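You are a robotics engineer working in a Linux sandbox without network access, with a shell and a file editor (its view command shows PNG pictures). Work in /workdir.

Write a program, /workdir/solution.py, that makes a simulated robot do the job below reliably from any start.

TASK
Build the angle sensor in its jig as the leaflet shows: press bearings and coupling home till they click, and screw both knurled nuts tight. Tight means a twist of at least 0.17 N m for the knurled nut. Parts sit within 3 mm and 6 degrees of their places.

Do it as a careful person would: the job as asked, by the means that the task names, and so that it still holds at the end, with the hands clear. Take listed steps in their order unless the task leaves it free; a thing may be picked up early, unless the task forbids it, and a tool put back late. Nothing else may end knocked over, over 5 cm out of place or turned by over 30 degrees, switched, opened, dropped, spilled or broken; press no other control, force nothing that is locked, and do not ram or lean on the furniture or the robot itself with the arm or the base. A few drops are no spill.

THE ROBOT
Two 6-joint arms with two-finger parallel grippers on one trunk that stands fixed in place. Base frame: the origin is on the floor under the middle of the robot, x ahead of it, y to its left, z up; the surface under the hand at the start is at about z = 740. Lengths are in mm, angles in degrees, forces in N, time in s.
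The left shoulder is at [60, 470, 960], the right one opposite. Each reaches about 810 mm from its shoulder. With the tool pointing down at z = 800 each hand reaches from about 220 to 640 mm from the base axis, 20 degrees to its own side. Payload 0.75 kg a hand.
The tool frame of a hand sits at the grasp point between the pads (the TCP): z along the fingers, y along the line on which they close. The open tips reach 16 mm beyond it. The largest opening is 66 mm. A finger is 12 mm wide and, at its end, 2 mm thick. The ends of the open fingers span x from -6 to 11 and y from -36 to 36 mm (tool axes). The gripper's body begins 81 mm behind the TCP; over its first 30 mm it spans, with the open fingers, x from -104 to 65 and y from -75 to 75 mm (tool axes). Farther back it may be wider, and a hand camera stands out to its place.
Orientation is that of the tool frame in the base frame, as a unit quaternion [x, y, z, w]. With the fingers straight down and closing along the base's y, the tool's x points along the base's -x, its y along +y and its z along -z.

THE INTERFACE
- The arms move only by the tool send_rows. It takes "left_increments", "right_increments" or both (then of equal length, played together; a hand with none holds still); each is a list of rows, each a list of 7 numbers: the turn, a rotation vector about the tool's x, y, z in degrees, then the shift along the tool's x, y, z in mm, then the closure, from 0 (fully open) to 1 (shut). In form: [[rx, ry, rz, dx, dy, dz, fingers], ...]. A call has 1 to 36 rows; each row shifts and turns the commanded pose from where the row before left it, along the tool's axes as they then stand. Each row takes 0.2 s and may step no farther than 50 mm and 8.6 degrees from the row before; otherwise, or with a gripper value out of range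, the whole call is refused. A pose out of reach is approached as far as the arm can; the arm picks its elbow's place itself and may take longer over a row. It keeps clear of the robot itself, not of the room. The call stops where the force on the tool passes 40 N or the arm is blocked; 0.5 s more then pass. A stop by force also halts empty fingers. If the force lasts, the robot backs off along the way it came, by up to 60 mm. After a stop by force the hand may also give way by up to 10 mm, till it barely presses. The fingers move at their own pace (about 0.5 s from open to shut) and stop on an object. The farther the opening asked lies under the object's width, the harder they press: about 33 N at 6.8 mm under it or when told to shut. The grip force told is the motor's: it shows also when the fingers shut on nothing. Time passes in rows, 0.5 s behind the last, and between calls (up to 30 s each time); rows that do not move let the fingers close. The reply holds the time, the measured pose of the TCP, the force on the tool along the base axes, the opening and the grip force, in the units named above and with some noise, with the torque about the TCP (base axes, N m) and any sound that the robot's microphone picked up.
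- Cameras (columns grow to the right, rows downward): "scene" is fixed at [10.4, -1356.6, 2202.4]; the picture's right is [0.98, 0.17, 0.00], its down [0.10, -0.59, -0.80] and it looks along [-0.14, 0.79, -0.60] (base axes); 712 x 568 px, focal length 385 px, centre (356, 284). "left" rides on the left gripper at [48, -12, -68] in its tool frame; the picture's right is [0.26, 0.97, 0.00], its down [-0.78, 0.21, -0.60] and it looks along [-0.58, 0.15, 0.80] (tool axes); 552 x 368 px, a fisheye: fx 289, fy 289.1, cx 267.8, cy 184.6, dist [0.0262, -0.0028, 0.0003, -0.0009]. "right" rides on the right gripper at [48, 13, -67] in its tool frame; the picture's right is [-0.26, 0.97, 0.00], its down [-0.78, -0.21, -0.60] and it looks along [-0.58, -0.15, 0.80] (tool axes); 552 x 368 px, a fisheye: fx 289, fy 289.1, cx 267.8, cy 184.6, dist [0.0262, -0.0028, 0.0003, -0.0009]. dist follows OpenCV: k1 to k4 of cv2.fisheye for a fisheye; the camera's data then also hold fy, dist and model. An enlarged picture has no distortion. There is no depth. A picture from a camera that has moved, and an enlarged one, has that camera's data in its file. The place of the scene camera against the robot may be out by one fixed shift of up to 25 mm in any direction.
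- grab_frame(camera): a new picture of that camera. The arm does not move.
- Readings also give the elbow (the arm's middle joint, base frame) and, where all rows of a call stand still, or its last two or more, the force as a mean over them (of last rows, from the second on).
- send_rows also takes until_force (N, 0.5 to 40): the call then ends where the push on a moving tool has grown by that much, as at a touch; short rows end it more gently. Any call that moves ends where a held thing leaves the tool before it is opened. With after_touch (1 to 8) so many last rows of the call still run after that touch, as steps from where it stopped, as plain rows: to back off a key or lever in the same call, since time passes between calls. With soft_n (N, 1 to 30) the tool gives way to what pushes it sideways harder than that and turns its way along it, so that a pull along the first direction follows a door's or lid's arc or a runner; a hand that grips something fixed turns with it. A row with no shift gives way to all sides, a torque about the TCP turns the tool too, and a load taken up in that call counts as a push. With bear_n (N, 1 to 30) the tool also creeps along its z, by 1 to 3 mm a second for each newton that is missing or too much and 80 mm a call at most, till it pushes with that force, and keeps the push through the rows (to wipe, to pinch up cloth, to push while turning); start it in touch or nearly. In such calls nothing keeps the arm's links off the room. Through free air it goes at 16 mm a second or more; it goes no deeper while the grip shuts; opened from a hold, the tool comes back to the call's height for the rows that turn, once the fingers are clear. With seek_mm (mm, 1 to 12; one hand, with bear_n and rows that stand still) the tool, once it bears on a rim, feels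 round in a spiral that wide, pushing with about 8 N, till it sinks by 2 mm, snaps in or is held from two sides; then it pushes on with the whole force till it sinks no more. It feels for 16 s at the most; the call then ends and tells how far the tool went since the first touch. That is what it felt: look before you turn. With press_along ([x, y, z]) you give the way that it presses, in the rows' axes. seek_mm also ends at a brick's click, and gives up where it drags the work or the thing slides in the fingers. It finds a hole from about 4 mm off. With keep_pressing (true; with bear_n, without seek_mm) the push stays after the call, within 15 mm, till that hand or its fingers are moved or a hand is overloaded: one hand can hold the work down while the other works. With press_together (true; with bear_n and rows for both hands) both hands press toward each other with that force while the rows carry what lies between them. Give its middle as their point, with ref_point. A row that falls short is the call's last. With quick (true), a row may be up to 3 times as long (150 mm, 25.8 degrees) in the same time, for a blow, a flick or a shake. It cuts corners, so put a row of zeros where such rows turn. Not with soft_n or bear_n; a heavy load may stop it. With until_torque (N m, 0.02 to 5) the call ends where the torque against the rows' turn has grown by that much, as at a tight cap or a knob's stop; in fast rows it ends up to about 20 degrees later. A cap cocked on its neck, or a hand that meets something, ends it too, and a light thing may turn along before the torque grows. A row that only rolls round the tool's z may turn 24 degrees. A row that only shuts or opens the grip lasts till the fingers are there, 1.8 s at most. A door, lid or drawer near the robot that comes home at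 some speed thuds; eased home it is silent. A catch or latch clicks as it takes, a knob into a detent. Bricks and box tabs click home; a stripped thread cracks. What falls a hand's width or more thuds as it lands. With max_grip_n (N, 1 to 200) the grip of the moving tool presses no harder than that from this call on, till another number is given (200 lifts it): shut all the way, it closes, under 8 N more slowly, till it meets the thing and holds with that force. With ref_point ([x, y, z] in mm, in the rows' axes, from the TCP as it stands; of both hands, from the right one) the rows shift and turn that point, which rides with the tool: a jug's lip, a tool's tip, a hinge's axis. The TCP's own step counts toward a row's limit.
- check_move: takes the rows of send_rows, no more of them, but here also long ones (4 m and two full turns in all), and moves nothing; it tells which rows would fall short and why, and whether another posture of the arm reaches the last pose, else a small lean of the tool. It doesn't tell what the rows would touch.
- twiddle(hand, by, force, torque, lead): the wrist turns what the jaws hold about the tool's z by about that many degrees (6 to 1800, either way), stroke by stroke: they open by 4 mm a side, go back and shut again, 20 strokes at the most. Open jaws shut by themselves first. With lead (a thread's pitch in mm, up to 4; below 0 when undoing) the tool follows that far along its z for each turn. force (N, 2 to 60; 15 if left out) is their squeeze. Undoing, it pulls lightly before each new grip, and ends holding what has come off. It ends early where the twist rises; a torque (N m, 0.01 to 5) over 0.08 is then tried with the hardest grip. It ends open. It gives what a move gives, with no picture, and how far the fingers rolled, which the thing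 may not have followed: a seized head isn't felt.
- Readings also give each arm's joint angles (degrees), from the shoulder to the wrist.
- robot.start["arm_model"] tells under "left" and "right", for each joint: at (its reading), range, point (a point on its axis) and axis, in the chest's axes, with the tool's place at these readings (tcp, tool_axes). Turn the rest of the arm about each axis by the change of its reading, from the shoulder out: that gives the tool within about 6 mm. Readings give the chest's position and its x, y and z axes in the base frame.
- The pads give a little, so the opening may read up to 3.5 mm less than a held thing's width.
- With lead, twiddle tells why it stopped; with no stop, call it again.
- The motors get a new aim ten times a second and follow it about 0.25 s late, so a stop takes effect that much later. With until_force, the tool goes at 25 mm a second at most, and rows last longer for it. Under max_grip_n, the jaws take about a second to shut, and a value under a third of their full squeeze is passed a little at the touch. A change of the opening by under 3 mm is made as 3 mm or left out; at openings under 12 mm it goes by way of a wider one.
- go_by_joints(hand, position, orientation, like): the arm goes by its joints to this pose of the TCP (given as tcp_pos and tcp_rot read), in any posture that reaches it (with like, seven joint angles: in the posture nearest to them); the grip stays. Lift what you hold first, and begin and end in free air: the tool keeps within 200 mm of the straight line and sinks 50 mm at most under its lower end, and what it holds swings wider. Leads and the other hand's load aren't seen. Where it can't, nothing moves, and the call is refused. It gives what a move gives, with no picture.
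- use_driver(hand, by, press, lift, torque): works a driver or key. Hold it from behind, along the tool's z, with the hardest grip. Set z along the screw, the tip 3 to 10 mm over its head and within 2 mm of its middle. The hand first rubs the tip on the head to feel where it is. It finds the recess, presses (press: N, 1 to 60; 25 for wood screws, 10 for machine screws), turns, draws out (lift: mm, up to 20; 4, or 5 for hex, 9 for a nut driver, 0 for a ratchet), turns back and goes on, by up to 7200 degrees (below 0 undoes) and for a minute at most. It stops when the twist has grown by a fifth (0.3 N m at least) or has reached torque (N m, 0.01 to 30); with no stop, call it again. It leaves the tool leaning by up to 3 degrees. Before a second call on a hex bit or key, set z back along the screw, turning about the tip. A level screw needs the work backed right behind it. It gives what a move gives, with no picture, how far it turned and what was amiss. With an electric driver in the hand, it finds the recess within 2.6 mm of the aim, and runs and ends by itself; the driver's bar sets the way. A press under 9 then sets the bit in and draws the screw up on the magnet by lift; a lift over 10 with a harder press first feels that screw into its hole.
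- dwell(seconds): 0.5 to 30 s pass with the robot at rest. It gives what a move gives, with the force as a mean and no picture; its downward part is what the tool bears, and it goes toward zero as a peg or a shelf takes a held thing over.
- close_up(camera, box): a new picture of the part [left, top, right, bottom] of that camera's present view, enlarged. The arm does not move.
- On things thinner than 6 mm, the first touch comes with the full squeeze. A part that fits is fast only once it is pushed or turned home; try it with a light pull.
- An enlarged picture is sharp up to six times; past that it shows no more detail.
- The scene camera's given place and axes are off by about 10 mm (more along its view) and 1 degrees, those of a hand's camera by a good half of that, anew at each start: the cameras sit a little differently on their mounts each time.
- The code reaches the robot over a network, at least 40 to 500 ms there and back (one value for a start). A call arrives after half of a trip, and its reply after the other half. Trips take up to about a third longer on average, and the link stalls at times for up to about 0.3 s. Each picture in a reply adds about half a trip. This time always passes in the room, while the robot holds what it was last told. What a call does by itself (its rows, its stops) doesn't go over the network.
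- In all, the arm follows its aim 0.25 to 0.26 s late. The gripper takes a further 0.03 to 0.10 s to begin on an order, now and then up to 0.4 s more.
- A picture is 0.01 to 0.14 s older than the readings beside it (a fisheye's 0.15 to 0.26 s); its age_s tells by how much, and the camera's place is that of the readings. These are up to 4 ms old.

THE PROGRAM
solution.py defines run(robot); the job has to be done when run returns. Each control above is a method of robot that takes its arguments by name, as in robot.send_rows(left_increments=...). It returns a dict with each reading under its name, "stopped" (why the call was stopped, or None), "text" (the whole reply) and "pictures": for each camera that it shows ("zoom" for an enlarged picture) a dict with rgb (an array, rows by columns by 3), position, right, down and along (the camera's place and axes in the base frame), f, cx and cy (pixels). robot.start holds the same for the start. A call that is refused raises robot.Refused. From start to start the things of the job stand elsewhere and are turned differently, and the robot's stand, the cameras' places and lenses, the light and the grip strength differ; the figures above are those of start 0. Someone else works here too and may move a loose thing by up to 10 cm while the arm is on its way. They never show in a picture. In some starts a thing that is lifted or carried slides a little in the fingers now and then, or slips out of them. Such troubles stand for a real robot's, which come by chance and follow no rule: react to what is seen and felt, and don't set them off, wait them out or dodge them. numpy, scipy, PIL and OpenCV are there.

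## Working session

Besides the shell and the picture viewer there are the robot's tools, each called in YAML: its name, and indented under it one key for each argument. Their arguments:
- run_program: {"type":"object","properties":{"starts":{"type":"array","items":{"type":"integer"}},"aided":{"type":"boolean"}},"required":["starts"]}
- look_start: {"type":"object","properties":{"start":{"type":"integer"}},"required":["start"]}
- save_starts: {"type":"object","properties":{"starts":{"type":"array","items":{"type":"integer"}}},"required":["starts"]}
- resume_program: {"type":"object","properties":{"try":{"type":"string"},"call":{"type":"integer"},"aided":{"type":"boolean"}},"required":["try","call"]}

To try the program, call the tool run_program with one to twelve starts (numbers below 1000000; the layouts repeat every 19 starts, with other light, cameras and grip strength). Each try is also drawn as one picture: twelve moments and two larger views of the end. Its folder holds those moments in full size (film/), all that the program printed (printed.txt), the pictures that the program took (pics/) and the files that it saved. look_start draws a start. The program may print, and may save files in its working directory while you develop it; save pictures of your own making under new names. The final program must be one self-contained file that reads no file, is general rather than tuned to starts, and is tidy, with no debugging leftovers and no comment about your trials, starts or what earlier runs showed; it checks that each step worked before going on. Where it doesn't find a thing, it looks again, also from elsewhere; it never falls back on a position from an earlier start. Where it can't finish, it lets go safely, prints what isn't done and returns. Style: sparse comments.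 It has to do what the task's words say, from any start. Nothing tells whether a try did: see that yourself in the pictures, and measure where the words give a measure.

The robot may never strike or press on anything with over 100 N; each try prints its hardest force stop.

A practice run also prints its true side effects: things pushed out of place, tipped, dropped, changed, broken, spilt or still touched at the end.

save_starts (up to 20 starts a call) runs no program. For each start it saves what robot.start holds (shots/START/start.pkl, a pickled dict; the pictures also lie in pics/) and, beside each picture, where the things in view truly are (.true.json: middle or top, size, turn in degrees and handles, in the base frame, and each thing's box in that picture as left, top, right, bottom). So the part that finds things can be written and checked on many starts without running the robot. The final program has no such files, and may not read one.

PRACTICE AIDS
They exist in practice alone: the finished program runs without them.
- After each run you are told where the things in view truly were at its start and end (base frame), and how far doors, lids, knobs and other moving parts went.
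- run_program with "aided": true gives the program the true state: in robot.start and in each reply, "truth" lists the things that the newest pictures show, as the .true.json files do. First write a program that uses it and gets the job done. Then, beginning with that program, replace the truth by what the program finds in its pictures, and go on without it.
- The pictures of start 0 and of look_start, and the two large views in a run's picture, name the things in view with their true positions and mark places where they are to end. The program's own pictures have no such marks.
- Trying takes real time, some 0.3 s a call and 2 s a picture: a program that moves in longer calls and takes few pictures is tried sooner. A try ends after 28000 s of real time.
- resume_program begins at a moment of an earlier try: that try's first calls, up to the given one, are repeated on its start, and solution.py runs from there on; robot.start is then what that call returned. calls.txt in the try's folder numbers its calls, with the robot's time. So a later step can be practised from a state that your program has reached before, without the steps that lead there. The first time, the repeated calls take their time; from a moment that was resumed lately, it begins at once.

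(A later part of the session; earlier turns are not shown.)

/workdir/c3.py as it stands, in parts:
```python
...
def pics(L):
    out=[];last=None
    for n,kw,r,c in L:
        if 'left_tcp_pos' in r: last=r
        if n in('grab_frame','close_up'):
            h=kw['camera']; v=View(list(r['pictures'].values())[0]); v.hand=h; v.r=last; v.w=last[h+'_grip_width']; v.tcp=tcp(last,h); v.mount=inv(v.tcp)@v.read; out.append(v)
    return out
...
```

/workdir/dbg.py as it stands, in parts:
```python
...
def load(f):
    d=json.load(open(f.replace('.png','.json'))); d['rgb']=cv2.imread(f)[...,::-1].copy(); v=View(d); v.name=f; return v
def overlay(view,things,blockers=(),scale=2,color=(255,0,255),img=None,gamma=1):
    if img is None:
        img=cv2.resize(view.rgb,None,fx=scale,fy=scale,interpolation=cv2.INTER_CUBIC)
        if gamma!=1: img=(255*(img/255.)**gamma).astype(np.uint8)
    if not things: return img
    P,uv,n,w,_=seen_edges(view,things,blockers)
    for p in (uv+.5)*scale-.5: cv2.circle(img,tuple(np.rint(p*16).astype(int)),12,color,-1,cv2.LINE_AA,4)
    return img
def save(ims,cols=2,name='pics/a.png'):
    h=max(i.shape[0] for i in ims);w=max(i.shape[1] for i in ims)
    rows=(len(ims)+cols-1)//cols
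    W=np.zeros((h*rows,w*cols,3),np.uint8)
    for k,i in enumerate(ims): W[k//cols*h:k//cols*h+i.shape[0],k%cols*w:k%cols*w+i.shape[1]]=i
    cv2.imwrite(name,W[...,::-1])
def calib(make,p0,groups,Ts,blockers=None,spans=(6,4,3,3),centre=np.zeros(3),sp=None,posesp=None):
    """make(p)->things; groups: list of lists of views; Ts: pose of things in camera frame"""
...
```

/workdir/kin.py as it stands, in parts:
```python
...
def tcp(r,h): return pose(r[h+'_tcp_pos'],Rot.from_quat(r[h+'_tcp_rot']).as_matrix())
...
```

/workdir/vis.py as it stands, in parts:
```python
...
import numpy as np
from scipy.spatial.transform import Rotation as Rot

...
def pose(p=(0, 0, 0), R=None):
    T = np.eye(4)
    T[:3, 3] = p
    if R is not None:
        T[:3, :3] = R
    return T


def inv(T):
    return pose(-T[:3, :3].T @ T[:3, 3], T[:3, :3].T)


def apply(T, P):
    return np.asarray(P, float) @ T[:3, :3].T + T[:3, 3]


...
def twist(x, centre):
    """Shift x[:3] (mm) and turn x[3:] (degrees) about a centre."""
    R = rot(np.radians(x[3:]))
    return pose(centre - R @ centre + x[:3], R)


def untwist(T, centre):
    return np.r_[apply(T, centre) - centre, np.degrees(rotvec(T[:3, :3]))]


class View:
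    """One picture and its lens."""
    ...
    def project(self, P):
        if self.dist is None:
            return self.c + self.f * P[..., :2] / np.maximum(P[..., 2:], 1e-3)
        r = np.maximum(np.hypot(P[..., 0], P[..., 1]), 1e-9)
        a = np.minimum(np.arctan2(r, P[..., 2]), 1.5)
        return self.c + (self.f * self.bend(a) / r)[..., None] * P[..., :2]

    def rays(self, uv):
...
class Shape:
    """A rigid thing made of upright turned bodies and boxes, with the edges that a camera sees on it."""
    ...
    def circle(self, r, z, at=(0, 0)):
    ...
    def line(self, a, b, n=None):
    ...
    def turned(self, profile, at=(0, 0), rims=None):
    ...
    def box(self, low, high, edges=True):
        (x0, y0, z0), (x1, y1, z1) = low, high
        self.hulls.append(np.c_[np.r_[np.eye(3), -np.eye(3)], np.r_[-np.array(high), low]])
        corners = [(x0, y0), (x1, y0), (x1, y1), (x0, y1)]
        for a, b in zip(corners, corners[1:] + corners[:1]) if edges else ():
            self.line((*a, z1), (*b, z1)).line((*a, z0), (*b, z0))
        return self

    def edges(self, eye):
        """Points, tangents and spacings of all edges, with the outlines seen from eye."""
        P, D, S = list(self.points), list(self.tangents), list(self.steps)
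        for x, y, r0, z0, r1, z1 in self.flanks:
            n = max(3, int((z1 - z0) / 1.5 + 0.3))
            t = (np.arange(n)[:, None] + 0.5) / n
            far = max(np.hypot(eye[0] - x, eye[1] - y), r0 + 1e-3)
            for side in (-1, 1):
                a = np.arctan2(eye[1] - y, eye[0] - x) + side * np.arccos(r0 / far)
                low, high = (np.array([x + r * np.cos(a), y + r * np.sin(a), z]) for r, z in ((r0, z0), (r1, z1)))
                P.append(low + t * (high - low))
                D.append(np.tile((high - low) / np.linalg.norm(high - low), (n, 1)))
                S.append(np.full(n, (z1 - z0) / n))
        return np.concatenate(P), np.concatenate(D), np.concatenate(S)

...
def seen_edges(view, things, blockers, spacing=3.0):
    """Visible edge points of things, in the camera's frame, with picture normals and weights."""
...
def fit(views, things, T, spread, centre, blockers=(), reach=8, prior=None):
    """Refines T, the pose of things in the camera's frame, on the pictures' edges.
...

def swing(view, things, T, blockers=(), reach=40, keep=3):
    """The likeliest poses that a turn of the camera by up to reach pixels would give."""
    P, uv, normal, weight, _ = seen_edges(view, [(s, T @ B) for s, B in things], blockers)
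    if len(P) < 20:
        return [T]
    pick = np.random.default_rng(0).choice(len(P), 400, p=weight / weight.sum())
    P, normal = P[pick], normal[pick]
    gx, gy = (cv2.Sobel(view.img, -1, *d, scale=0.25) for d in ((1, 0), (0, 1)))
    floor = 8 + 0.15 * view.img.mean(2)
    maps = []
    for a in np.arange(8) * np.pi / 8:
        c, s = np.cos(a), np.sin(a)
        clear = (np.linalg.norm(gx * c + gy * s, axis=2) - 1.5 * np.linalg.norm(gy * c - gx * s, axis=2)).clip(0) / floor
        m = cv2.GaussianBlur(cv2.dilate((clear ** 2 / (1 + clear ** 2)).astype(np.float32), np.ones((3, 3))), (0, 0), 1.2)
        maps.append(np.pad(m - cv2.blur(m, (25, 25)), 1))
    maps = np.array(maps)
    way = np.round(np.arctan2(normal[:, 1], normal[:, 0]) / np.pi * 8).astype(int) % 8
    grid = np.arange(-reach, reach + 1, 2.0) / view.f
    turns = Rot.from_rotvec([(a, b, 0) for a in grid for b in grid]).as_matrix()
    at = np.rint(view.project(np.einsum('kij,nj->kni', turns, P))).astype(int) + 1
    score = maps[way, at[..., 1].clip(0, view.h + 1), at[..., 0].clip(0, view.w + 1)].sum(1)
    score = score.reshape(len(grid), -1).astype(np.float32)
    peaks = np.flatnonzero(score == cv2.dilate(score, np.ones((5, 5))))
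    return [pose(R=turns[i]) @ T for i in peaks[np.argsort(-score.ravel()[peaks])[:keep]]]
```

View /workdir/pics/a.png

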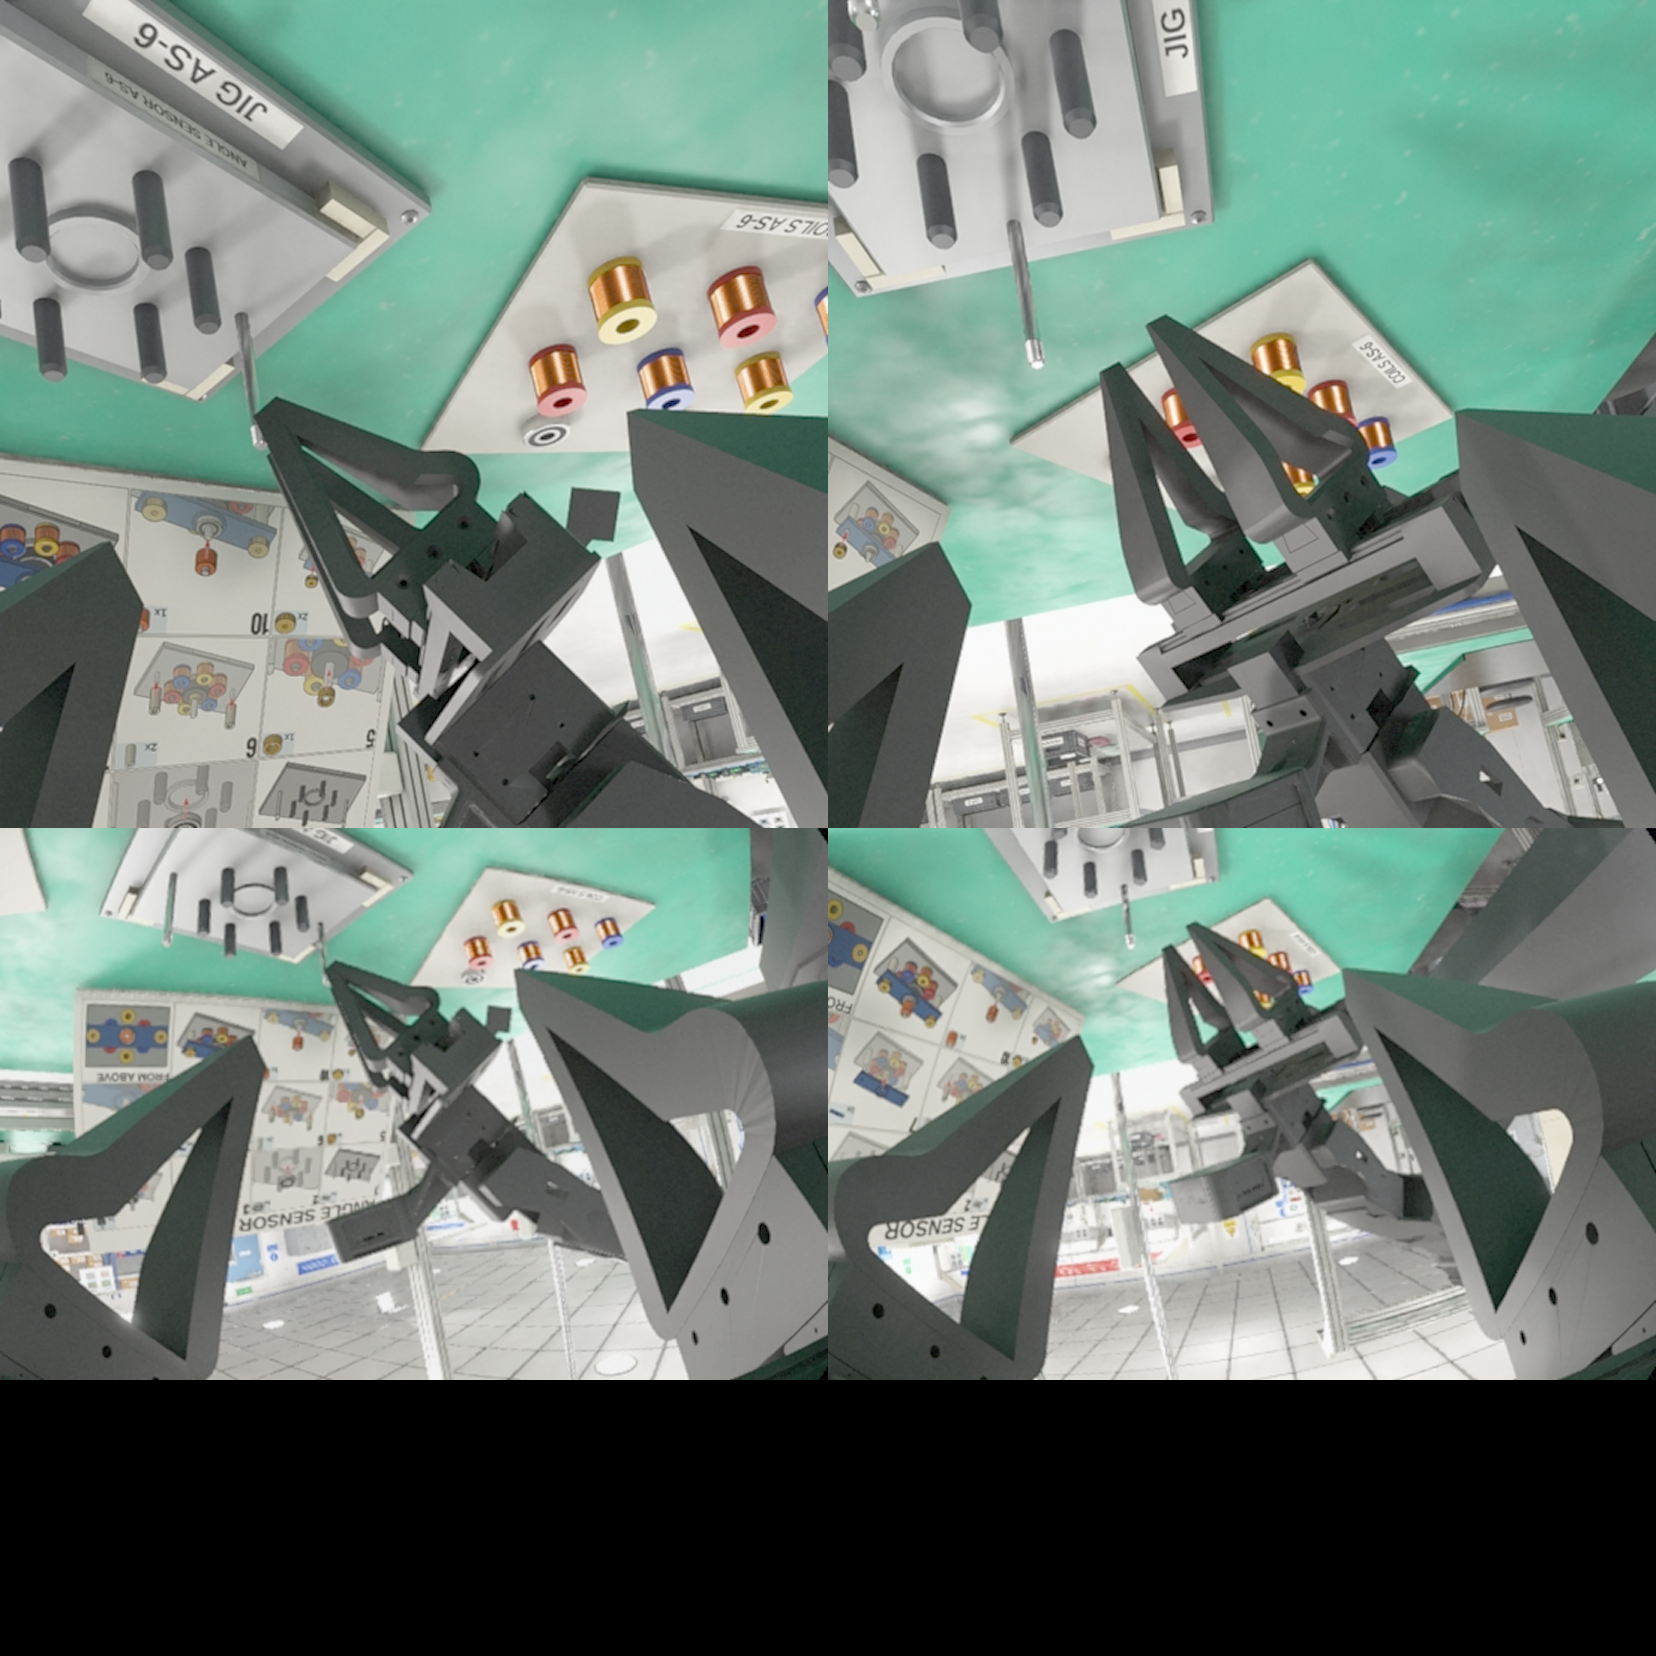

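```bash
cd /workdir; cat > c4.py <<'EOF'
from dbg import *
from c3 import pics
def make(p):
    s=Shape(); Z=760
    s.box((-p['bx'],-p['by'],740),(p['bx'],p['by'],748))
    s.box((-p['px'],-p['py'],748),(p['px'],p['py'],Z-p['ch']))
    s.box((-p['tx'],-p['ty'],Z-1),(p['tx'],p['ty'],Z),edges=False)
    C=[(p['tx']*i,p['ty']*j,Z) for i,j in((1,1),(1,-1),(-1,-1),(-1,1))]
    for a,b in zip(C,C[1:]+C[:1]): s.line(a,b,40)
    for a in np.radians(np.arange(0,360,60)):
        s.turned([(p['pr'],Z),(p['pr'],p['pz']-p['pc']),(p['pt'],p['pz'])],(36*np.cos(a),36*np.sin(a)))
    for y in(-1,1): s.turned([(p['sr'],Z),(p['sr'],p['sz']-1.5),(p['st'],p['sz'])],(0,y*p['ys']),rims=(0,2))
    s.turned([(p['ro'],Z),(p['ro'],p['rz'])]).circle(p['ri'],p['rz']).circle(p['r2'],p['z2'])
    for i in(-1,1):
      for j in(-1,1):
        for (xa,xb,ya,yb) in ((p['kx'],p['kx']+p['kw'],p['ky0'],p['ky']),(p['kx0'],p['kx']+p['kw'],p['ky'],p['ky']+p['kw'])):
            s.box((min(i*xa,i*xb),min(j*ya,j*yb),748),(max(i*xa,i*xb),max(j*ya,j*yb),p['kz']))
    return [(s,np.eye(4))]
if __name__=='__main__':
  fs=sorted(glob.glob('runs/004_start0/pics/*.png'))[-24:]
  G=[[load(fs[i]),load(fs[i+1])] for i in range(0,24,2)]
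  p,Ts=pickle.load(open('c2.pkl','rb')); 
  Ts=[pose(apply(T,[0,0,758])*.985,T[:3,:3])@pose((0,0,-760)) for T in Ts]
  p=dict(bx=76.3,by=98.3,px=56,py=78,ch=1.5,tx=54.5,ty=76.5,pr=4.85,pz=790,pc=2.3,pt=3.45,sr=2.75,sz=819.3,st=2,ys=64,ro=19.3,rz=764,ri=16.8,r2=15.3,z2=762,kx=57.7,kw=6.6,ky=79.8,ky0=56.2,kx0=34.2,kz=756.2)
  c=np.array([0,0,770.])
  p,Ts=calib(make,p,[g[1:] for g in G],Ts,centre=c,spans=(3,3,3,3))
  pickle.dump((p,Ts),open('c4.pkl','wb'))
  save([overlay(G[i][1],[(s,Ts[i]@B) for s,B in make(p)],scale=4,gamma=.7)[a:a+500,b:b+700] for i,a,b in ((7,50,550),(9,620,600),(10,200,700),(11,330,350))])
  # fisheye vs zoom
  for g,T in zip(G,Ts):
    T2,sh,sd=fit(g[:1],make(p),T,[8,8,8,3,3,3],c,reach=3); print(untwist(T2@inv(T),apply(T,c)),sh)
EOF
time python3 c4.py
```

```text
bx=76.62(0.05) by=98.52(0.06) px=55.95(0.04) py=78.01(0.06) ch=1.59(0.05) tx=54.52(0.04) ty=76.57(0.06) pr=4.86(0.01) pz=790.01(0.04) pc=2.29(0.05) pt=3.45(0.02) sr=2.78(0.02) sz=819.35(0.10) st=1.97(0.05) ys=64.07(0.04) ro=18.94(0.03) rz=763.93(0.05) ri=16.13(0.04) r2=15.30(3.00) z2=762.00(3.00) kx=57.76(0.06) kw=6.57(0.06) ky=79.82(0.07) ky0=56.23(0.12) kx0=34.30(0.11) kz=756.24(0.05) share 0.65 rms 0.37
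[-0.1  -0.13  0.11  0.    0.18  0.02] 0.6078234018115336
[-0.08 -0.12 -0.09  0.05  0.12  0.01] 0.640548022941247
[-0.15 -0.01 -0.05  0.01  0.05  0.04] 0.6404839403282905
[-0.13  0.   -0.12  0.09  0.02  0.01] 0.6023886339418453
[-0.09 -0.15  0.16 -0.01 -0.04  0.02] 0.6590871365173687
[-0.12 -0.08  0.4  -0.1  -0.25 -0.05] 0.5058219771173391
[-0.17 -0.22  0.16  0.02 -0.07  0.07] 0.5829571972622264
[-0.03 -0.06 -0.02  0.07 -0.08 -0.05] 0.6104404594588387
[-0.09 -0.14  0.26  0.03  0.   -0.05] 0.6117993402192703
[-0.02 -0.01 -0.06  0.15  0.01 -0.08] 0.580432068317891
[-0.09 -0.22  0.23 -0.01 -0.15 -0.13] 0.6570140749985032
[-0.11 -0.15  0.72 -0.29  0.21  0.03] 0.5111743327432323
real	0m3.840s
user	0m4.046s
sys	0m0.551s
```

View /workdir/pics/a.png

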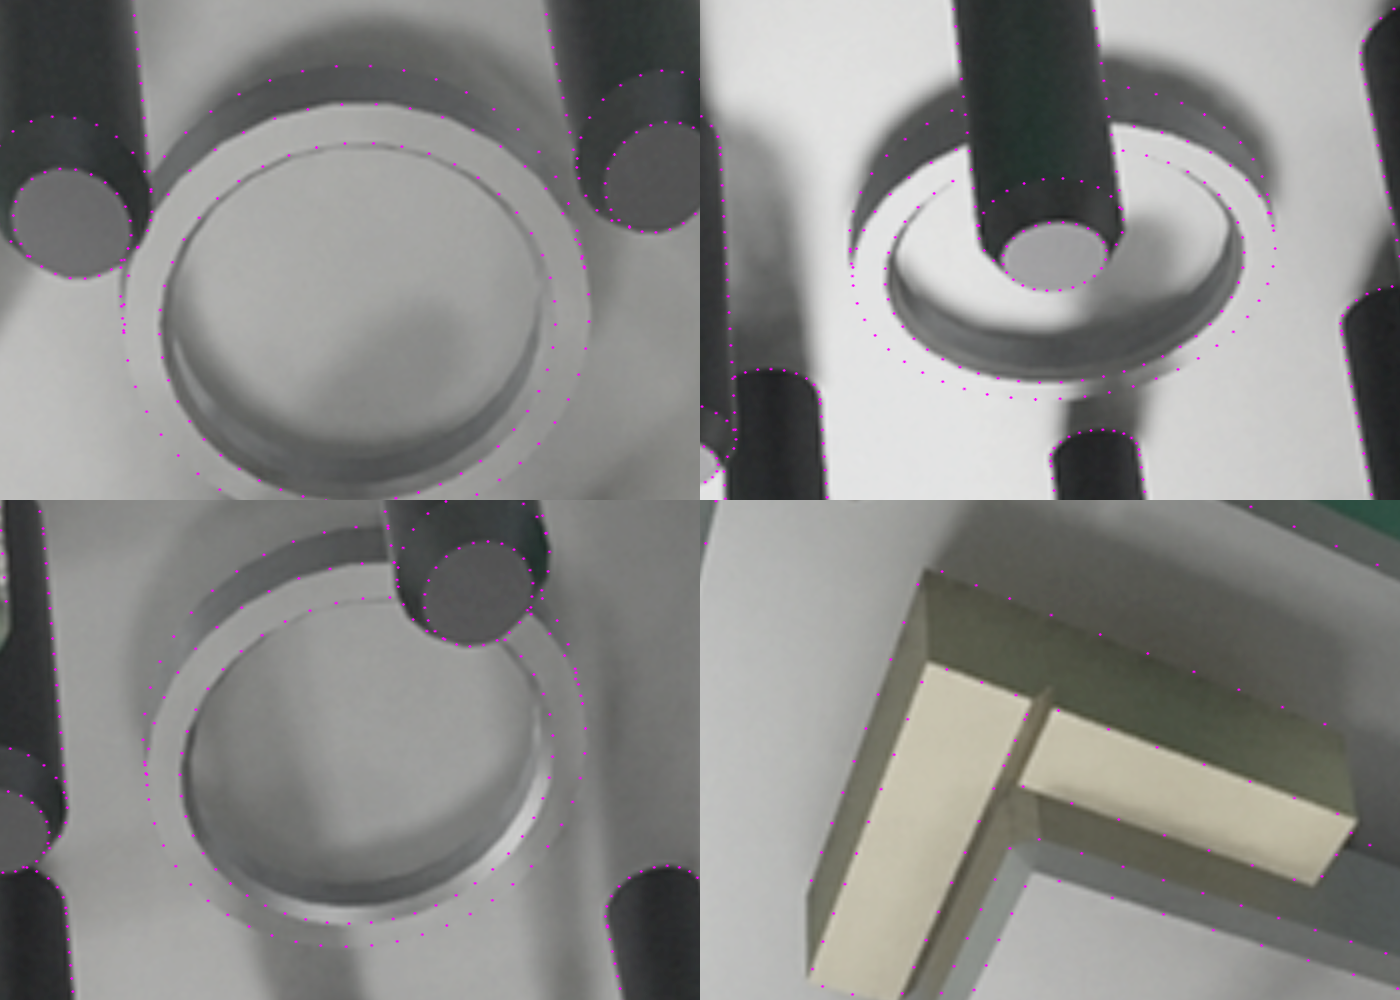

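```bash
cd /workdir; cat > c5.py <<'EOF'
from dbg import *
from c3 import pics
import c4
from scipy.optimize import least_squares
L=pickle.load(open('runs/005_start0/log.pkl','rb')); V=pics(L)
p,_=pickle.load(open('c4.pkl','rb')); jig=c4.make(p); J=pose((540,0,0)); c=np.array([0,0,770.])
def find(g):
    R=[fit(g[:1],jig,T,[8,8,8,3,3,3],c,reach=12) for T in swing(g[0],jig,inv(g[0].read)@J)]
    T,sh,sd=max(R,key=lambda r:r[1]); T,sh,sd=fit(g,jig,T,[8,8,8,3,3,3],c,reach=5); print(sh,sd,untwist(J@inv(T)@inv(g[0].read),g[0].read[:3,3])); return T
TL,T1,T2=find(V[-8:-6]),find(V[-6:-4]),find(V[-4:-2])
obs=[(1,{-1:[(165,240),(164,300),(102,340),(0,252),(0,313),(0,550)],1:[(583,344),(556,390),(611,448),(828,482),(828,545),(606,620)]}),
     (5,{-1:[(302,273),(297,318),(265,375),(0,349),(120,505),(188,620)],1:[(467,316),(448,365),(481,420),(828,550),(740,620),(467,620)]}),
     (9,{-1:[(186,917-620),(206,957-620),(162,995-620),(0,1015-620),(0,1062-620),(168,620)],1:[(522,831-620),(526,880-620),(561,905-620),(828,843-620),(700,905-620),(700,620)]}),
     (13,{-1:[(1108-828,893-620),(1124-828,937-620),(1094-828,970-620),(0,1040-620),(945-828,1040-620),(1104-828,620)]})]
ext=[(V[-5],T1,{-1:[(275,397),(256,414)]}),(V[-3],T2,{-1:[(1165-828,315),(1147-828,322)],1:[(1117-828,362),(1101-828,370)]})]
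def res(x):
    P=x[:9].reshape(3,3); E=x[9:18].reshape(3,3); out=[]
    for i,o in obs:
        v=V[i]; M=twist(x[18:24] if v.hand=='left' else x[24:30],v.mount[:3,3])@v.mount
        for s,uv in o.items():
            uv=(np.array(uv)+.5)/1.5-.5
            f=lambda P:apply(inv(M),(P+[0,v.w/2,0])*[1,s,1])
            out.append((v.project(f(P))-uv[:3]).ravel())
            for k,a in enumerate((P[0]+[0,1.5,0],P[0],P[1])):
                q=v.project(f(np.array([a,E[k]]))); d=q[1]-q[0]; d/=np.linalg.norm(d); e=uv[3+k]-q[0]; out.append([.3*(d[0]*e[1]-d[1]*e[0])])
    M=twist(x[18:24],V[1].mount[:3,3])@V[1].mount
    for v,T,o in ext:
        for s,uv in o.items():
            uv=(np.array(uv)+.5)/1.5-.5
            out.append((v.project(apply(T@inv(TL)@inv(M),(P[:2]+[0,25.9/2+.7,0])*[1,s,1]))-uv).ravel())
    out+=[(E[:,2]+30)*10,x[18:]/np.tile([4,4,4,.3,.3,.3],2),[(P[0,2]-16)*3,(P[1,0]+6)*3]]
    return np.concatenate(out)
r=least_squares(res,np.r_[6,0,16,-6,0,16,0,0,0,24,14,-30,24,0,-30,-14,0,-30,np.zeros(12)],loss='soft_l1')
print(r.x.reshape(-1,3)); print(r.fun)
M=twist(r.x[18:24],V[1].mount[:3,3])@V[1].mount
pickle.dump((r.x,TL,T1,T2,M),open('c5.pkl','wb'))
# back-project outline points of the near finger onto planes of the tool
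def bp(v,T,uv,y):
    C=M@TL@inv(T); d=v.rays((np.array(uv)+.5)/1.5-.5)@C[:3,:3].T; o=C[:3,3]; return o+d*((y-o[1])/d[:,1:2])
print('near finger',bp(V[-5],T1,[(275,397),(256,414)],-14),bp(V[-5],T1,[(415,451),(445,450),(470,457),(478,475),(470,500),(340,597),(375,595)],-33))
print('cube',bp(V[-5],T1,[(572,488),(621,488),(614,542),(567,525)],-22))
print('rail',bp(V[-5],T1,[(523,492),(600,557),(425,585),(500,650),(455,560)],-72))
EOF
python3 c5.py
```

```text
0.2173538012101802 [2.74 6.4  5.37 1.56 2.59 2.36] [-0.28  5.83 -5.01 -1.51 -1.01 -0.44]
0.2294608434321165 [1.41 0.78 1.68 0.93 1.02 0.24] [-5.1   0.91 -2.9  -0.17 -1.12 -0.79]
0.19106338971766454 [1.45 3.81 4.78 1.03 1.35 0.42] [-8.94  8.51  2.56 -1.51 -1.05 -1.46]
[[  4.81   3.07  16.02]
 [ -5.97   3.3   16.43]
 [  2.39   2.15 -10.57]
 [ 15.92  18.83 -30.  ]
 [ 15.     5.25 -30.  ]
 [-16.98   4.47 -30.  ]
 [ -3.19   1.45   1.61]
 [  0.2    0.24  -0.13]
 [ -1.93   1.47 -21.29]
 [ -0.81  -0.39  -0.21]]
[  0.93   0.35  -0.04  -1.93   1.49  -0.05   0.28  -0.6    4.53  -7.94  -3.03  -6.95  -3.78   0.52   0.07   0.15   0.39  -1.51  -9.35  -1.56 -13.08   3.61  -0.78  -0.25
  -0.12  -0.21  -0.46   0.43  -1.08   0.12  -1.82   0.26   0.5   -0.26  -1.91  -0.25   3.18  -0.25   3.83  -0.2    0.14   0.6   -1.1   -2.28  -3.26   1.18   0.42   1.97
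  -0.08  -1.5   -1.33   0.46   0.06  -0.21  -2.06   0.98  -1.69  -0.2    0.     0.62   0.9    0.42  -1.23  14.42  20.48  10.13  23.42  -0.78   4.56  -1.89   5.86  -8.8
  11.69 -11.68  13.36   0.    -0.    -0.    -0.8    0.36   0.4    0.66   0.8   -0.43  -0.48   0.37  -5.32  -2.69  -1.28  -0.71   0.05   0.09]
near finger [[  8.56 -14.    29.72]
 [  0.13 -14.    29.8 ]] [[ 18.09 -33.   -21.2 ]
 [ 24.46 -33.   -27.28]
 [ 27.94 -33.   -34.04]
 [ 25.35 -33.   -39.53]
 [ 17.92 -33.   -43.08]
 [-29.1  -33.   -36.35]
 [-21.91 -33.   -43.01]]
cube [[ 47.33 -22.   -60.59]
 [ 57.92 -22.   -71.5 ]
 [ 42.89 -22.   -81.25]
 [ 37.07 -22.   -67.35]]
rail [[ 11.86 -72.   -59.31]
 [ 12.2  -72.   -83.27]
 [-21.45 -72.   -58.18]
 [-21.   -72.   -81.12]
 [-12.11 -72.   -59.09]]
```

```bash
cd /workdir; python3 -c "
from dbg import *
from c3 import pics
import c4
L=pickle.load(open('runs/005_start0/log.pkl','rb')); V=pics(L)
print(V[-8].rgb.dtype,V[-8].rgb.max(),[ (v.hand,v.w,round(v.f)) for v in V[-8:]], len(V))
"
```

```text
uint8 248 [('left', 25.9, 289), ('left', 25.9, 453), ('right', 65.9, 289), ('right', 65.9, 542), ('right', 65.9, 289), ('right', 65.9, 542), ('right', 65.9, 289), ('right', 65.9, 542)] 55
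```

```bash
cd /workdir; python3 -c "
from dbg import *
from c3 import pics
import c4
L=pickle.load(open('runs/005_start0/log.pkl','rb')); V=pics(L)
p,_=pickle.load(open('c4.pkl','rb')); jig=c4.make(p); J=pose((540,0,0)); c=np.array([0,0,770.])
ims=[]
for v in (V[-8],V[-6]):
    T0=inv(v.read)@J
    im=overlay(v,[(jig[0][0],T0)],scale=1.5)
    for T in swing(v,jig,T0):
        r=fit([v],jig,T,[8,8,8,3,3,3],c,reach=12); print(untwist(T@inv(T0),np.zeros(3)),r[1:],untwist(inv(T)@r[0],c))
    ims.append(overlay(v,[(jig[0][0],swing(v,jig,T0)[0])],scale=1.5,img=im,color=(255,255,0)))
save(ims)
"
```

```text
[-0.  0. -0.  0.  0.  0.] (0.0, array([8., 8., 8., 3., 3., 3.])) [-0.  0.  0.  0.  0.  0.]
[-0. -0.  0.  0.  0.  0.] (0.0, array([8., 8., 8., 3., 3., 3.])) [-0. -0. -0.  0.  0.  0.]
```

View /workdir/pics/a.png

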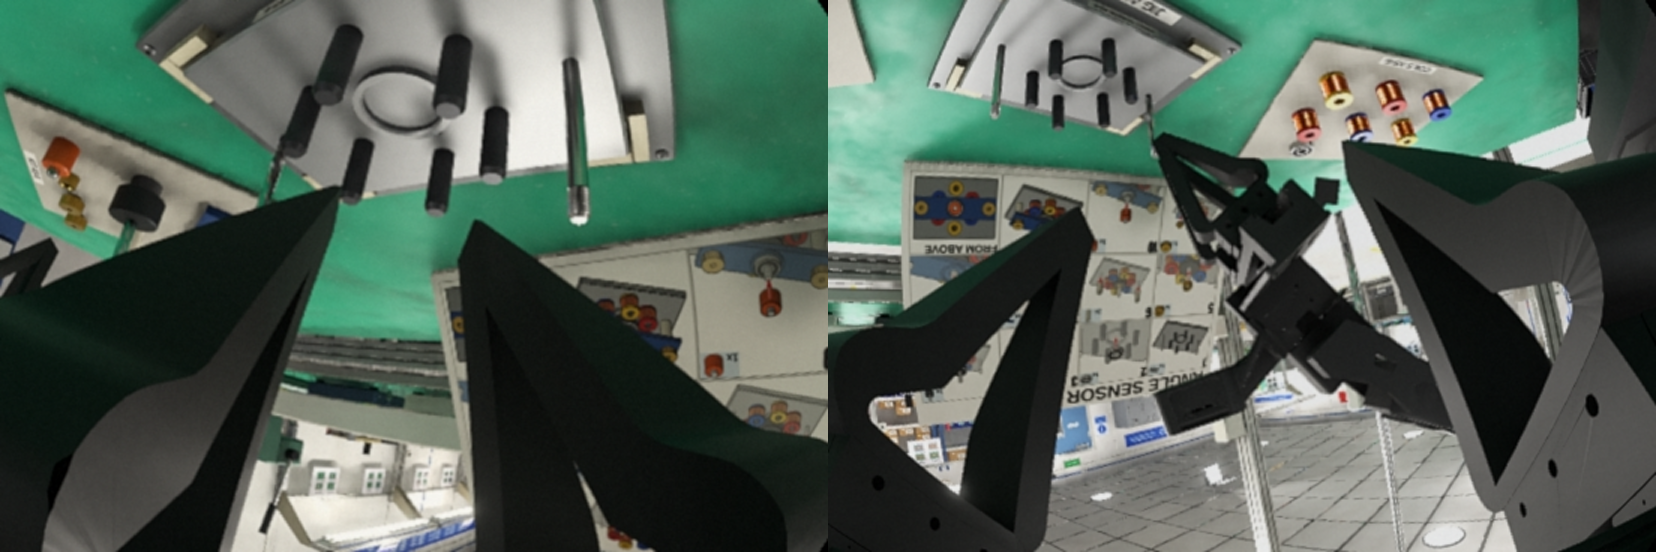

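```bash
cd /workdir; sed -i 's/v\.w=last/v.gap=last/; s/v\.w\/2/v.gap\/2/' c3.py c5.py; python3 c5.py
```

```text
0.6359737751701744 [0.05 0.03 0.05 0.04 0.05 0.04] [ 6.64 -6.67 -7.3  -0.67  0.45  1.23]
0.6412271786072945 [0.21 0.15 0.23 0.08 0.09 0.08] [-8.75 -0.77  9.97  0.11 -1.32 -0.96]
0.6388678432506113 [0.07 0.26 0.28 0.08 0.09 0.06] [-5.13 -4.79  9.25 -0.91 -0.77 -1.64]
[[  3.58   0.36  16.  ]
 [ -5.95   0.31  15.84]
 [ -2.39   1.94  -2.36]
 [ 12.65  22.32 -30.  ]
 [ 11.88   5.48 -30.  ]
 [-25.59   5.09 -30.  ]
 [ -8.31   1.05  10.62]
 [ -0.08   0.04  -0.35]
 [ -7.45   2.43 -12.23]
 [ -0.05  -0.11   0.  ]]
[ 0.5   0.55 -0.17 -0.83  0.68 -0.44  0.18 -0.5   4.69 -0.32 -0.51 -0.02 -0.98  1.08  0.06  0.21  0.42 -1.54 -0.29  1.13 -3.93  6.92 -0.05 -0.28 -0.12 -0.26 -0.34  0.46
 -0.46 -0.57 -0.73  0.36  0.38 -0.22 -1.76 -0.53 -0.39  0.04  0.35 -0.09  0.82  0.57 -1.23 -2.42 -2.49 -0.2   0.46  0.31  0.15  0.04 -0.55  0.28 -0.22  0.04 -0.67  0.03
 -0.03 -1.24  0.81  0.82  0.84  0.17 -1.13  0.71 -0.75 -0.87  0.99 -0.3  -0.15  0.42  1.38  0.04 -0.   -0.33  0.99  0.   -0.    0.   -2.08  0.26  2.65 -0.26  0.13 -1.16
 -1.86  0.61 -3.06 -0.16 -0.35  0.    0.    0.15]
near finger [[  3.07 -14.    15.96]
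 [ -5.31 -14.    15.9 ]] [[ 14.6  -33.   -34.98]
 [ 21.08 -33.   -40.94]
 [ 24.7  -33.   -47.61]
 [ 22.31 -33.   -53.16]
 [ 15.08 -33.   -56.89]
 [-31.88 -33.   -51.25]
 [-24.49 -33.   -57.78]]
cube [[ 44.22 -22.   -73.6 ]
 [ 54.91 -22.   -84.18]
 [ 40.46 -22.   -94.31]
 [ 34.35 -22.   -80.62]]
rail [[ 10.76 -72.   -73.39]
 [ 11.8  -72.   -97.37]
 [-22.34 -72.   -73.11]
 [-21.2  -72.   -96.18]
 [-13.   -72.   -73.79]]
```

```bash
cd /workdir; python3 - <<'EOF'
s=open('vis.py').read()
i=s.index('def swing(')
s=s[:i]+'''def edge_maps(view):
    """How much each pixel looks like an edge, for eight directions."""
    gx, gy = (cv2.Sobel(view.img, -1, *d, scale=0.25) for d in ((1, 0), (0, 1)))
    floor = 8 + 0.15 * view.img.mean(2)
    maps = []
    for a in np.arange(8) * np.pi / 8:
        c, s = np.cos(a), np.sin(a)
        clear = np.linalg.norm(gx * c + gy * s, axis=2) - 1.5 * np.linalg.norm(gy * c - gx * s, axis=2)
        clear = (clear.clip(0) / floor).astype(np.float32) ** 2
        m = cv2.GaussianBlur(cv2.dilate(clear / (1 + clear), np.ones((3, 3))), (0, 0), 1.2)
        maps.append(np.pad(m - cv2.blur(m, (25, 25)), 1))
    return np.array(maps)


def search(view, things, T, turns, shifts, blockers=(), keep=3, count=300):
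    """The likeliest of the poses that these turns and shifts, in the camera's frame, make of T."""
    P, uv, normal, weight, _ = seen_edges(view, [(s, T @ B) for s, B in things], blockers)
    if len(P) < 10:
        return [T]
    pick = np.random.default_rng(0).choice(len(P), count, p=weight / weight.sum())
    P, normal, maps = P[pick], normal[pick], edge_maps(view)
    way = np.round(np.arctan2(normal[:, 1], normal[:, 0]) / np.pi * 8).astype(int) % 8
    score = []
    for i in range(0, len(turns), 1000):
        moved = P @ turns[i:i + 1000].transpose(0, 2, 1) + shifts[i:i + 1000, None]
        at = np.rint(view.project(moved)).astype(int) + 1
        score.append(maps[way, at[..., 1].clip(0, view.h + 1), at[..., 0].clip(0, view.w + 1)].sum(1))
    best, seen = [], []
    for i in np.argsort(-np.concatenate(score))[:300]:
        at = view.project(P @ turns[i].T + shifts[i])
        if all(np.linalg.norm(at - other, axis=1).mean() > 6 for other in seen):
            seen.append(at)
            best.append(pose(shifts[i], turns[i]) @ T)
        if len(best) == keep:
            break
    return best


def lattice(*axes):
    return np.stack(np.meshgrid(*axes, indexing='ij'), -1).reshape(-1, len(axes))


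def swing(view, things, T, blockers=(), reach=40, keep=3):
    """The likeliest poses that a turn of the camera by up to reach pixels would give."""
    grid = np.arange(-reach, reach + 1, 2.0) / view.f
    turns = Rot.from_rotvec(lattice(grid, grid, [0])).as_matrix()
    return search(view, things, T, turns, np.zeros((len(turns), 3)), blockers, keep)
'''
s=s.replace('''    def edges(self, eye):''','''    def solid(self, corners):
        self.hulls.append(np.unique(ConvexHull(corners).equations.round(6), axis=0))
        return self

    def edges(self, eye):''').replace("from scipy.spatial.transform","from scipy.spatial import ConvexHull\nfrom scipy.spatial.transform")
open('vis.py','w').write(s)
EOF
cat > c6.py <<'EOF'
from dbg import *
from c3 import pics
from kin import tcp
import dbg
P0=dict(xa=8.2,ya=.3,yb=.3,zb=16,t=1.5,xd=16.5,yd=5.4,xo=17,yo=22.3,xe=-21,ye=5.1,cx=2.2,cy=2,cz=-2.4,fx=8,gx=-12,fy=5.2,gy=5.2)
def finger(p,side):
    s=Shape(); m=np.array([1,side,1])
    A=np.array([p['xa'],p['ya'],16]);B=np.array([-1.4,p['yb'],p['zb']]);A2=A+[0,p['t'],0];B2=B+[0,p['t'],0]
    D=np.array([p['xd'],p['yd'],-30]);O=np.array([p['xo'],p['yo'],-30]);E=np.array([p['xe'],p['ye'],-30]);C=np.array([p['cx'],p['cy'],p['cz']])
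    s.line(A*m,B*m,14).line(A*m,D*m,50).line(A2*m,(A2+.8*(O-A2))*m,40).line(B*m,E*m,50)
    s.line(C*m,np.array([p['gx'],p['gy'],-30])*m,25).line(C*m,np.array([p['fx'],p['fy'],-30])*m,25)
    s.solid(np.array([A,B,A2,B2,D,O,E,E+[0,17,0]])*m)
    s.solid(np.array([(x,y,z) for x,z in((17.5,-36),(25,-41),(29.5,-47.6),(27,-54),(20,-58),(-27,-55),(-28,-47),(-21,-30),(16,-30)) for y in (6.5,25)])*m)
    return s
def fingers(p,w): return [(finger(p,s),pose((0,s*w/2,0))) for s in(-1,1)]
def findmount(v,p):
    th=fingers(p,v.gap); T=inv(v.mount)
    sh=lattice(np.arange(-14,14.1,.8),np.arange(-14,14.1,.8),np.arange(-21,22,3))
    R=[fit([v],th,t,[8,8,8,.7,.7,.7],v.mount[:3,3],reach=10,prior=T) for t in search(v,th,T,np.tile(np.eye(3),(len(sh),1,1)),sh,count=150)]
    return max(R,key=lambda r:r[1])
def startviews():
    out=[]
    for s in range(19):
        d=pickle.load(open(f'shots/{s}/start.pkl','rb'))
        for h in('left','right'):
            v=View(d['pictures'][h]); v.gap=d[h+'_grip_width']; v.hand=h; v.mount=inv(tcp(d,h))@v.read; out.append(v)
    return out
if __name__=='__main__':
    S=startviews(); Ts=[]
    for v in S:
        T,sh,sd=findmount(v,P0); Ts.append(T); print(v.hand,round(sh,2),untwist(inv(T)@inv(v.mount),v.mount[:3,3]),sd)
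    pickle.dump(Ts,open('c6.pkl','wb'))
    save([overlay(S[i],[(s,Ts[i]@B) for s,B in fingers(P0,65.9)],scale=1.4,gamma=.6) for i in (0,1,4,7)])
EOF
time python3 c6.py
```

```text
left 0.49 [-3.65  2.98 10.43  0.78  0.02  0.15] [0.25 0.49 0.27 0.24 0.21 0.18]
right 0.57 [ -4.25   2.96 -11.58  -0.     0.35  -0.25] [0.28 0.5  0.39 0.28 0.25 0.18]
left 0.57 [ 6.99  4.46 -7.21  0.13  0.81 -0.27] [0.31 0.56 0.36 0.28 0.28 0.23]
right 0.49 [ 1.83  2.21  2.07 -0.03  0.65  0.61] [0.3  0.52 0.32 0.26 0.26 0.2 ]
left 0.54 [-5.67  3.76 -0.88 -0.12  0.74  0.6 ] [0.24 0.52 0.3  0.27 0.21 0.17]
right 0.56 [-5.41 -2.57  7.89 -0.38  0.21 -0.21] [0.21 0.47 0.25 0.23 0.19 0.17]
left 0.52 [-10.72   3.95   3.59   0.91   0.54   0.32] [0.21 0.5  0.27 0.27 0.19 0.15]
right 0.55 [-4.36 -1.06  0.04 -0.51  0.25  0.23] [0.24 0.5  0.3  0.26 0.22 0.17]
left 0.52 [ 4.93 -0.9  -2.18 -0.31  0.18 -0.49] [0.34 0.53 0.34 0.27 0.28 0.21]
right 0.52 [-6.85  3.29  0.71 -0.93  1.23  0.16] [0.25 0.46 0.31 0.26 0.22 0.16]
left 0.55 [ 1.63 -5.48 -2.63 -0.16  0.68 -0.36] [0.31 0.46 0.34 0.25 0.26 0.19]
right 0.46 [-6.52 -5.38  8.06 -0.55  1.09  0.05] [0.26 0.53 0.27 0.27 0.22 0.17]
left 0.54 [-0.76  0.13 -5.38  0.02  0.21 -0.12] [0.29 0.53 0.38 0.28 0.26 0.19]
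right 0.51 [-3.5   0.27  8.14 -0.17  0.92  0.1 ] [0.25 0.51 0.29 0.25 0.22 0.18]
left 0.47 [-4.02 -2.97  4.39 -0.02  0.35  0.34] [0.28 0.51 0.33 0.27 0.25 0.18]
right 0.52 [ 8.63 -4.22  4.27 -0.28  1.17  0.06] [0.27 0.53 0.31 0.24 0.25 0.24]
left 0.5 [ 1.01  5.35 -2.83  0.02  0.43 -0.06] [0.31 0.59 0.34 0.3  0.28 0.21]
right 0.46 [-4.99 -2.52  6.07 -0.37  0.14  0.17] [0.25 0.53 0.31 0.28 0.23 0.18]
left 0.53 [ 4.95  3.92 -4.24  0.52  0.49 -0.16] [0.29 0.56 0.35 0.27 0.27 0.22]
right 0.52 [-6.67  2.31  4.44  0.03  0.68  0.02] [0.24 0.47 0.31 0.25 0.21 0.16]
left 0.5 [-5.27 -0.35  5.75 -0.28  0.87  0.44] [0.26 0.52 0.31 0.27 0.22 0.18]
right 0.55 [-6.11 -5.31  2.34 -0.28  0.43 -0.65] [0.21 0.5  0.27 0.27 0.19 0.16]
left 0.54 [10.04 -6.74 -0.22 -0.32  0.83 -0.16] [0.39 0.45 0.36 0.23 0.31 0.21]
right 0.54 [ 5.13  0.65 -4.97  0.09  0.6   0.26] [0.31 0.56 0.38 0.28 0.28 0.23]
left 0.51 [ 4.24 -0.88 -5.03  0.11  0.67 -0.  ] [0.32 0.59 0.39 0.3  0.29 0.23]
right 0.49 [ 0.08 -1.82  1.13 -0.01  1.09  0.35] [0.3  0.56 0.33 0.27 0.27 0.21]
left 0.51 [-1.85 -3.44  2.26 -0.03  0.25  0.66] [0.28 0.47 0.32 0.24 0.23 0.18]
right 0.54 [-1.74  1.3  -7.47  0.03  0.76 -0.22] [0.27 0.51 0.38 0.29 0.24 0.18]
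left 0.53 [ 2.45 -2.13 -3.87  0.06  0.53 -0.47] [0.33 0.52 0.35 0.27 0.28 0.2 ]
right 0.49 [-9.39 -3.8   2.26 -0.26  0.34  0.12] [0.23 0.51 0.28 0.27 0.2  0.16]
left 0.53 [-4.27 -0.03 -2.5   0.52  0.16 -0.17] [0.26 0.51 0.33 0.27 0.23 0.18]
right 0.54 [-12.46  -4.29  11.3   -1.02   0.49   0.17] [0.17 0.45 0.23 0.24 0.16 0.13]
left 0.57 [-9.45  2.15 10.59  0.58  0.72  0.34] [0.2  0.45 0.24 0.23 0.17 0.15]
right 0.49 [ 2.97 -0.38 -3.95  0.13  0.87  0.4 ] [0.33 0.57 0.38 0.29 0.29 0.22]
left 0.49 [-4.58 -0.27  0.03  0.46  0.74  0.07] [0.29 0.53 0.35 0.28 0.26 0.18]
right 0.51 [3.47 3.46 3.05 0.37 0.8  0.38] [0.29 0.49 0.32 0.25 0.26 0.2 ]
left 0.47 [-5.16 -5.22  5.6   0.73  0.91  0.17] [0.29 0.49 0.36 0.27 0.26 0.17]
right 0.56 [-3.64  0.71  6.08 -0.7   0.14  0.58] [0.24 0.48 0.28 0.24 0.21 0.17]
real	0m13.327s
user	0m11.568s
sys	0m1.045s
```

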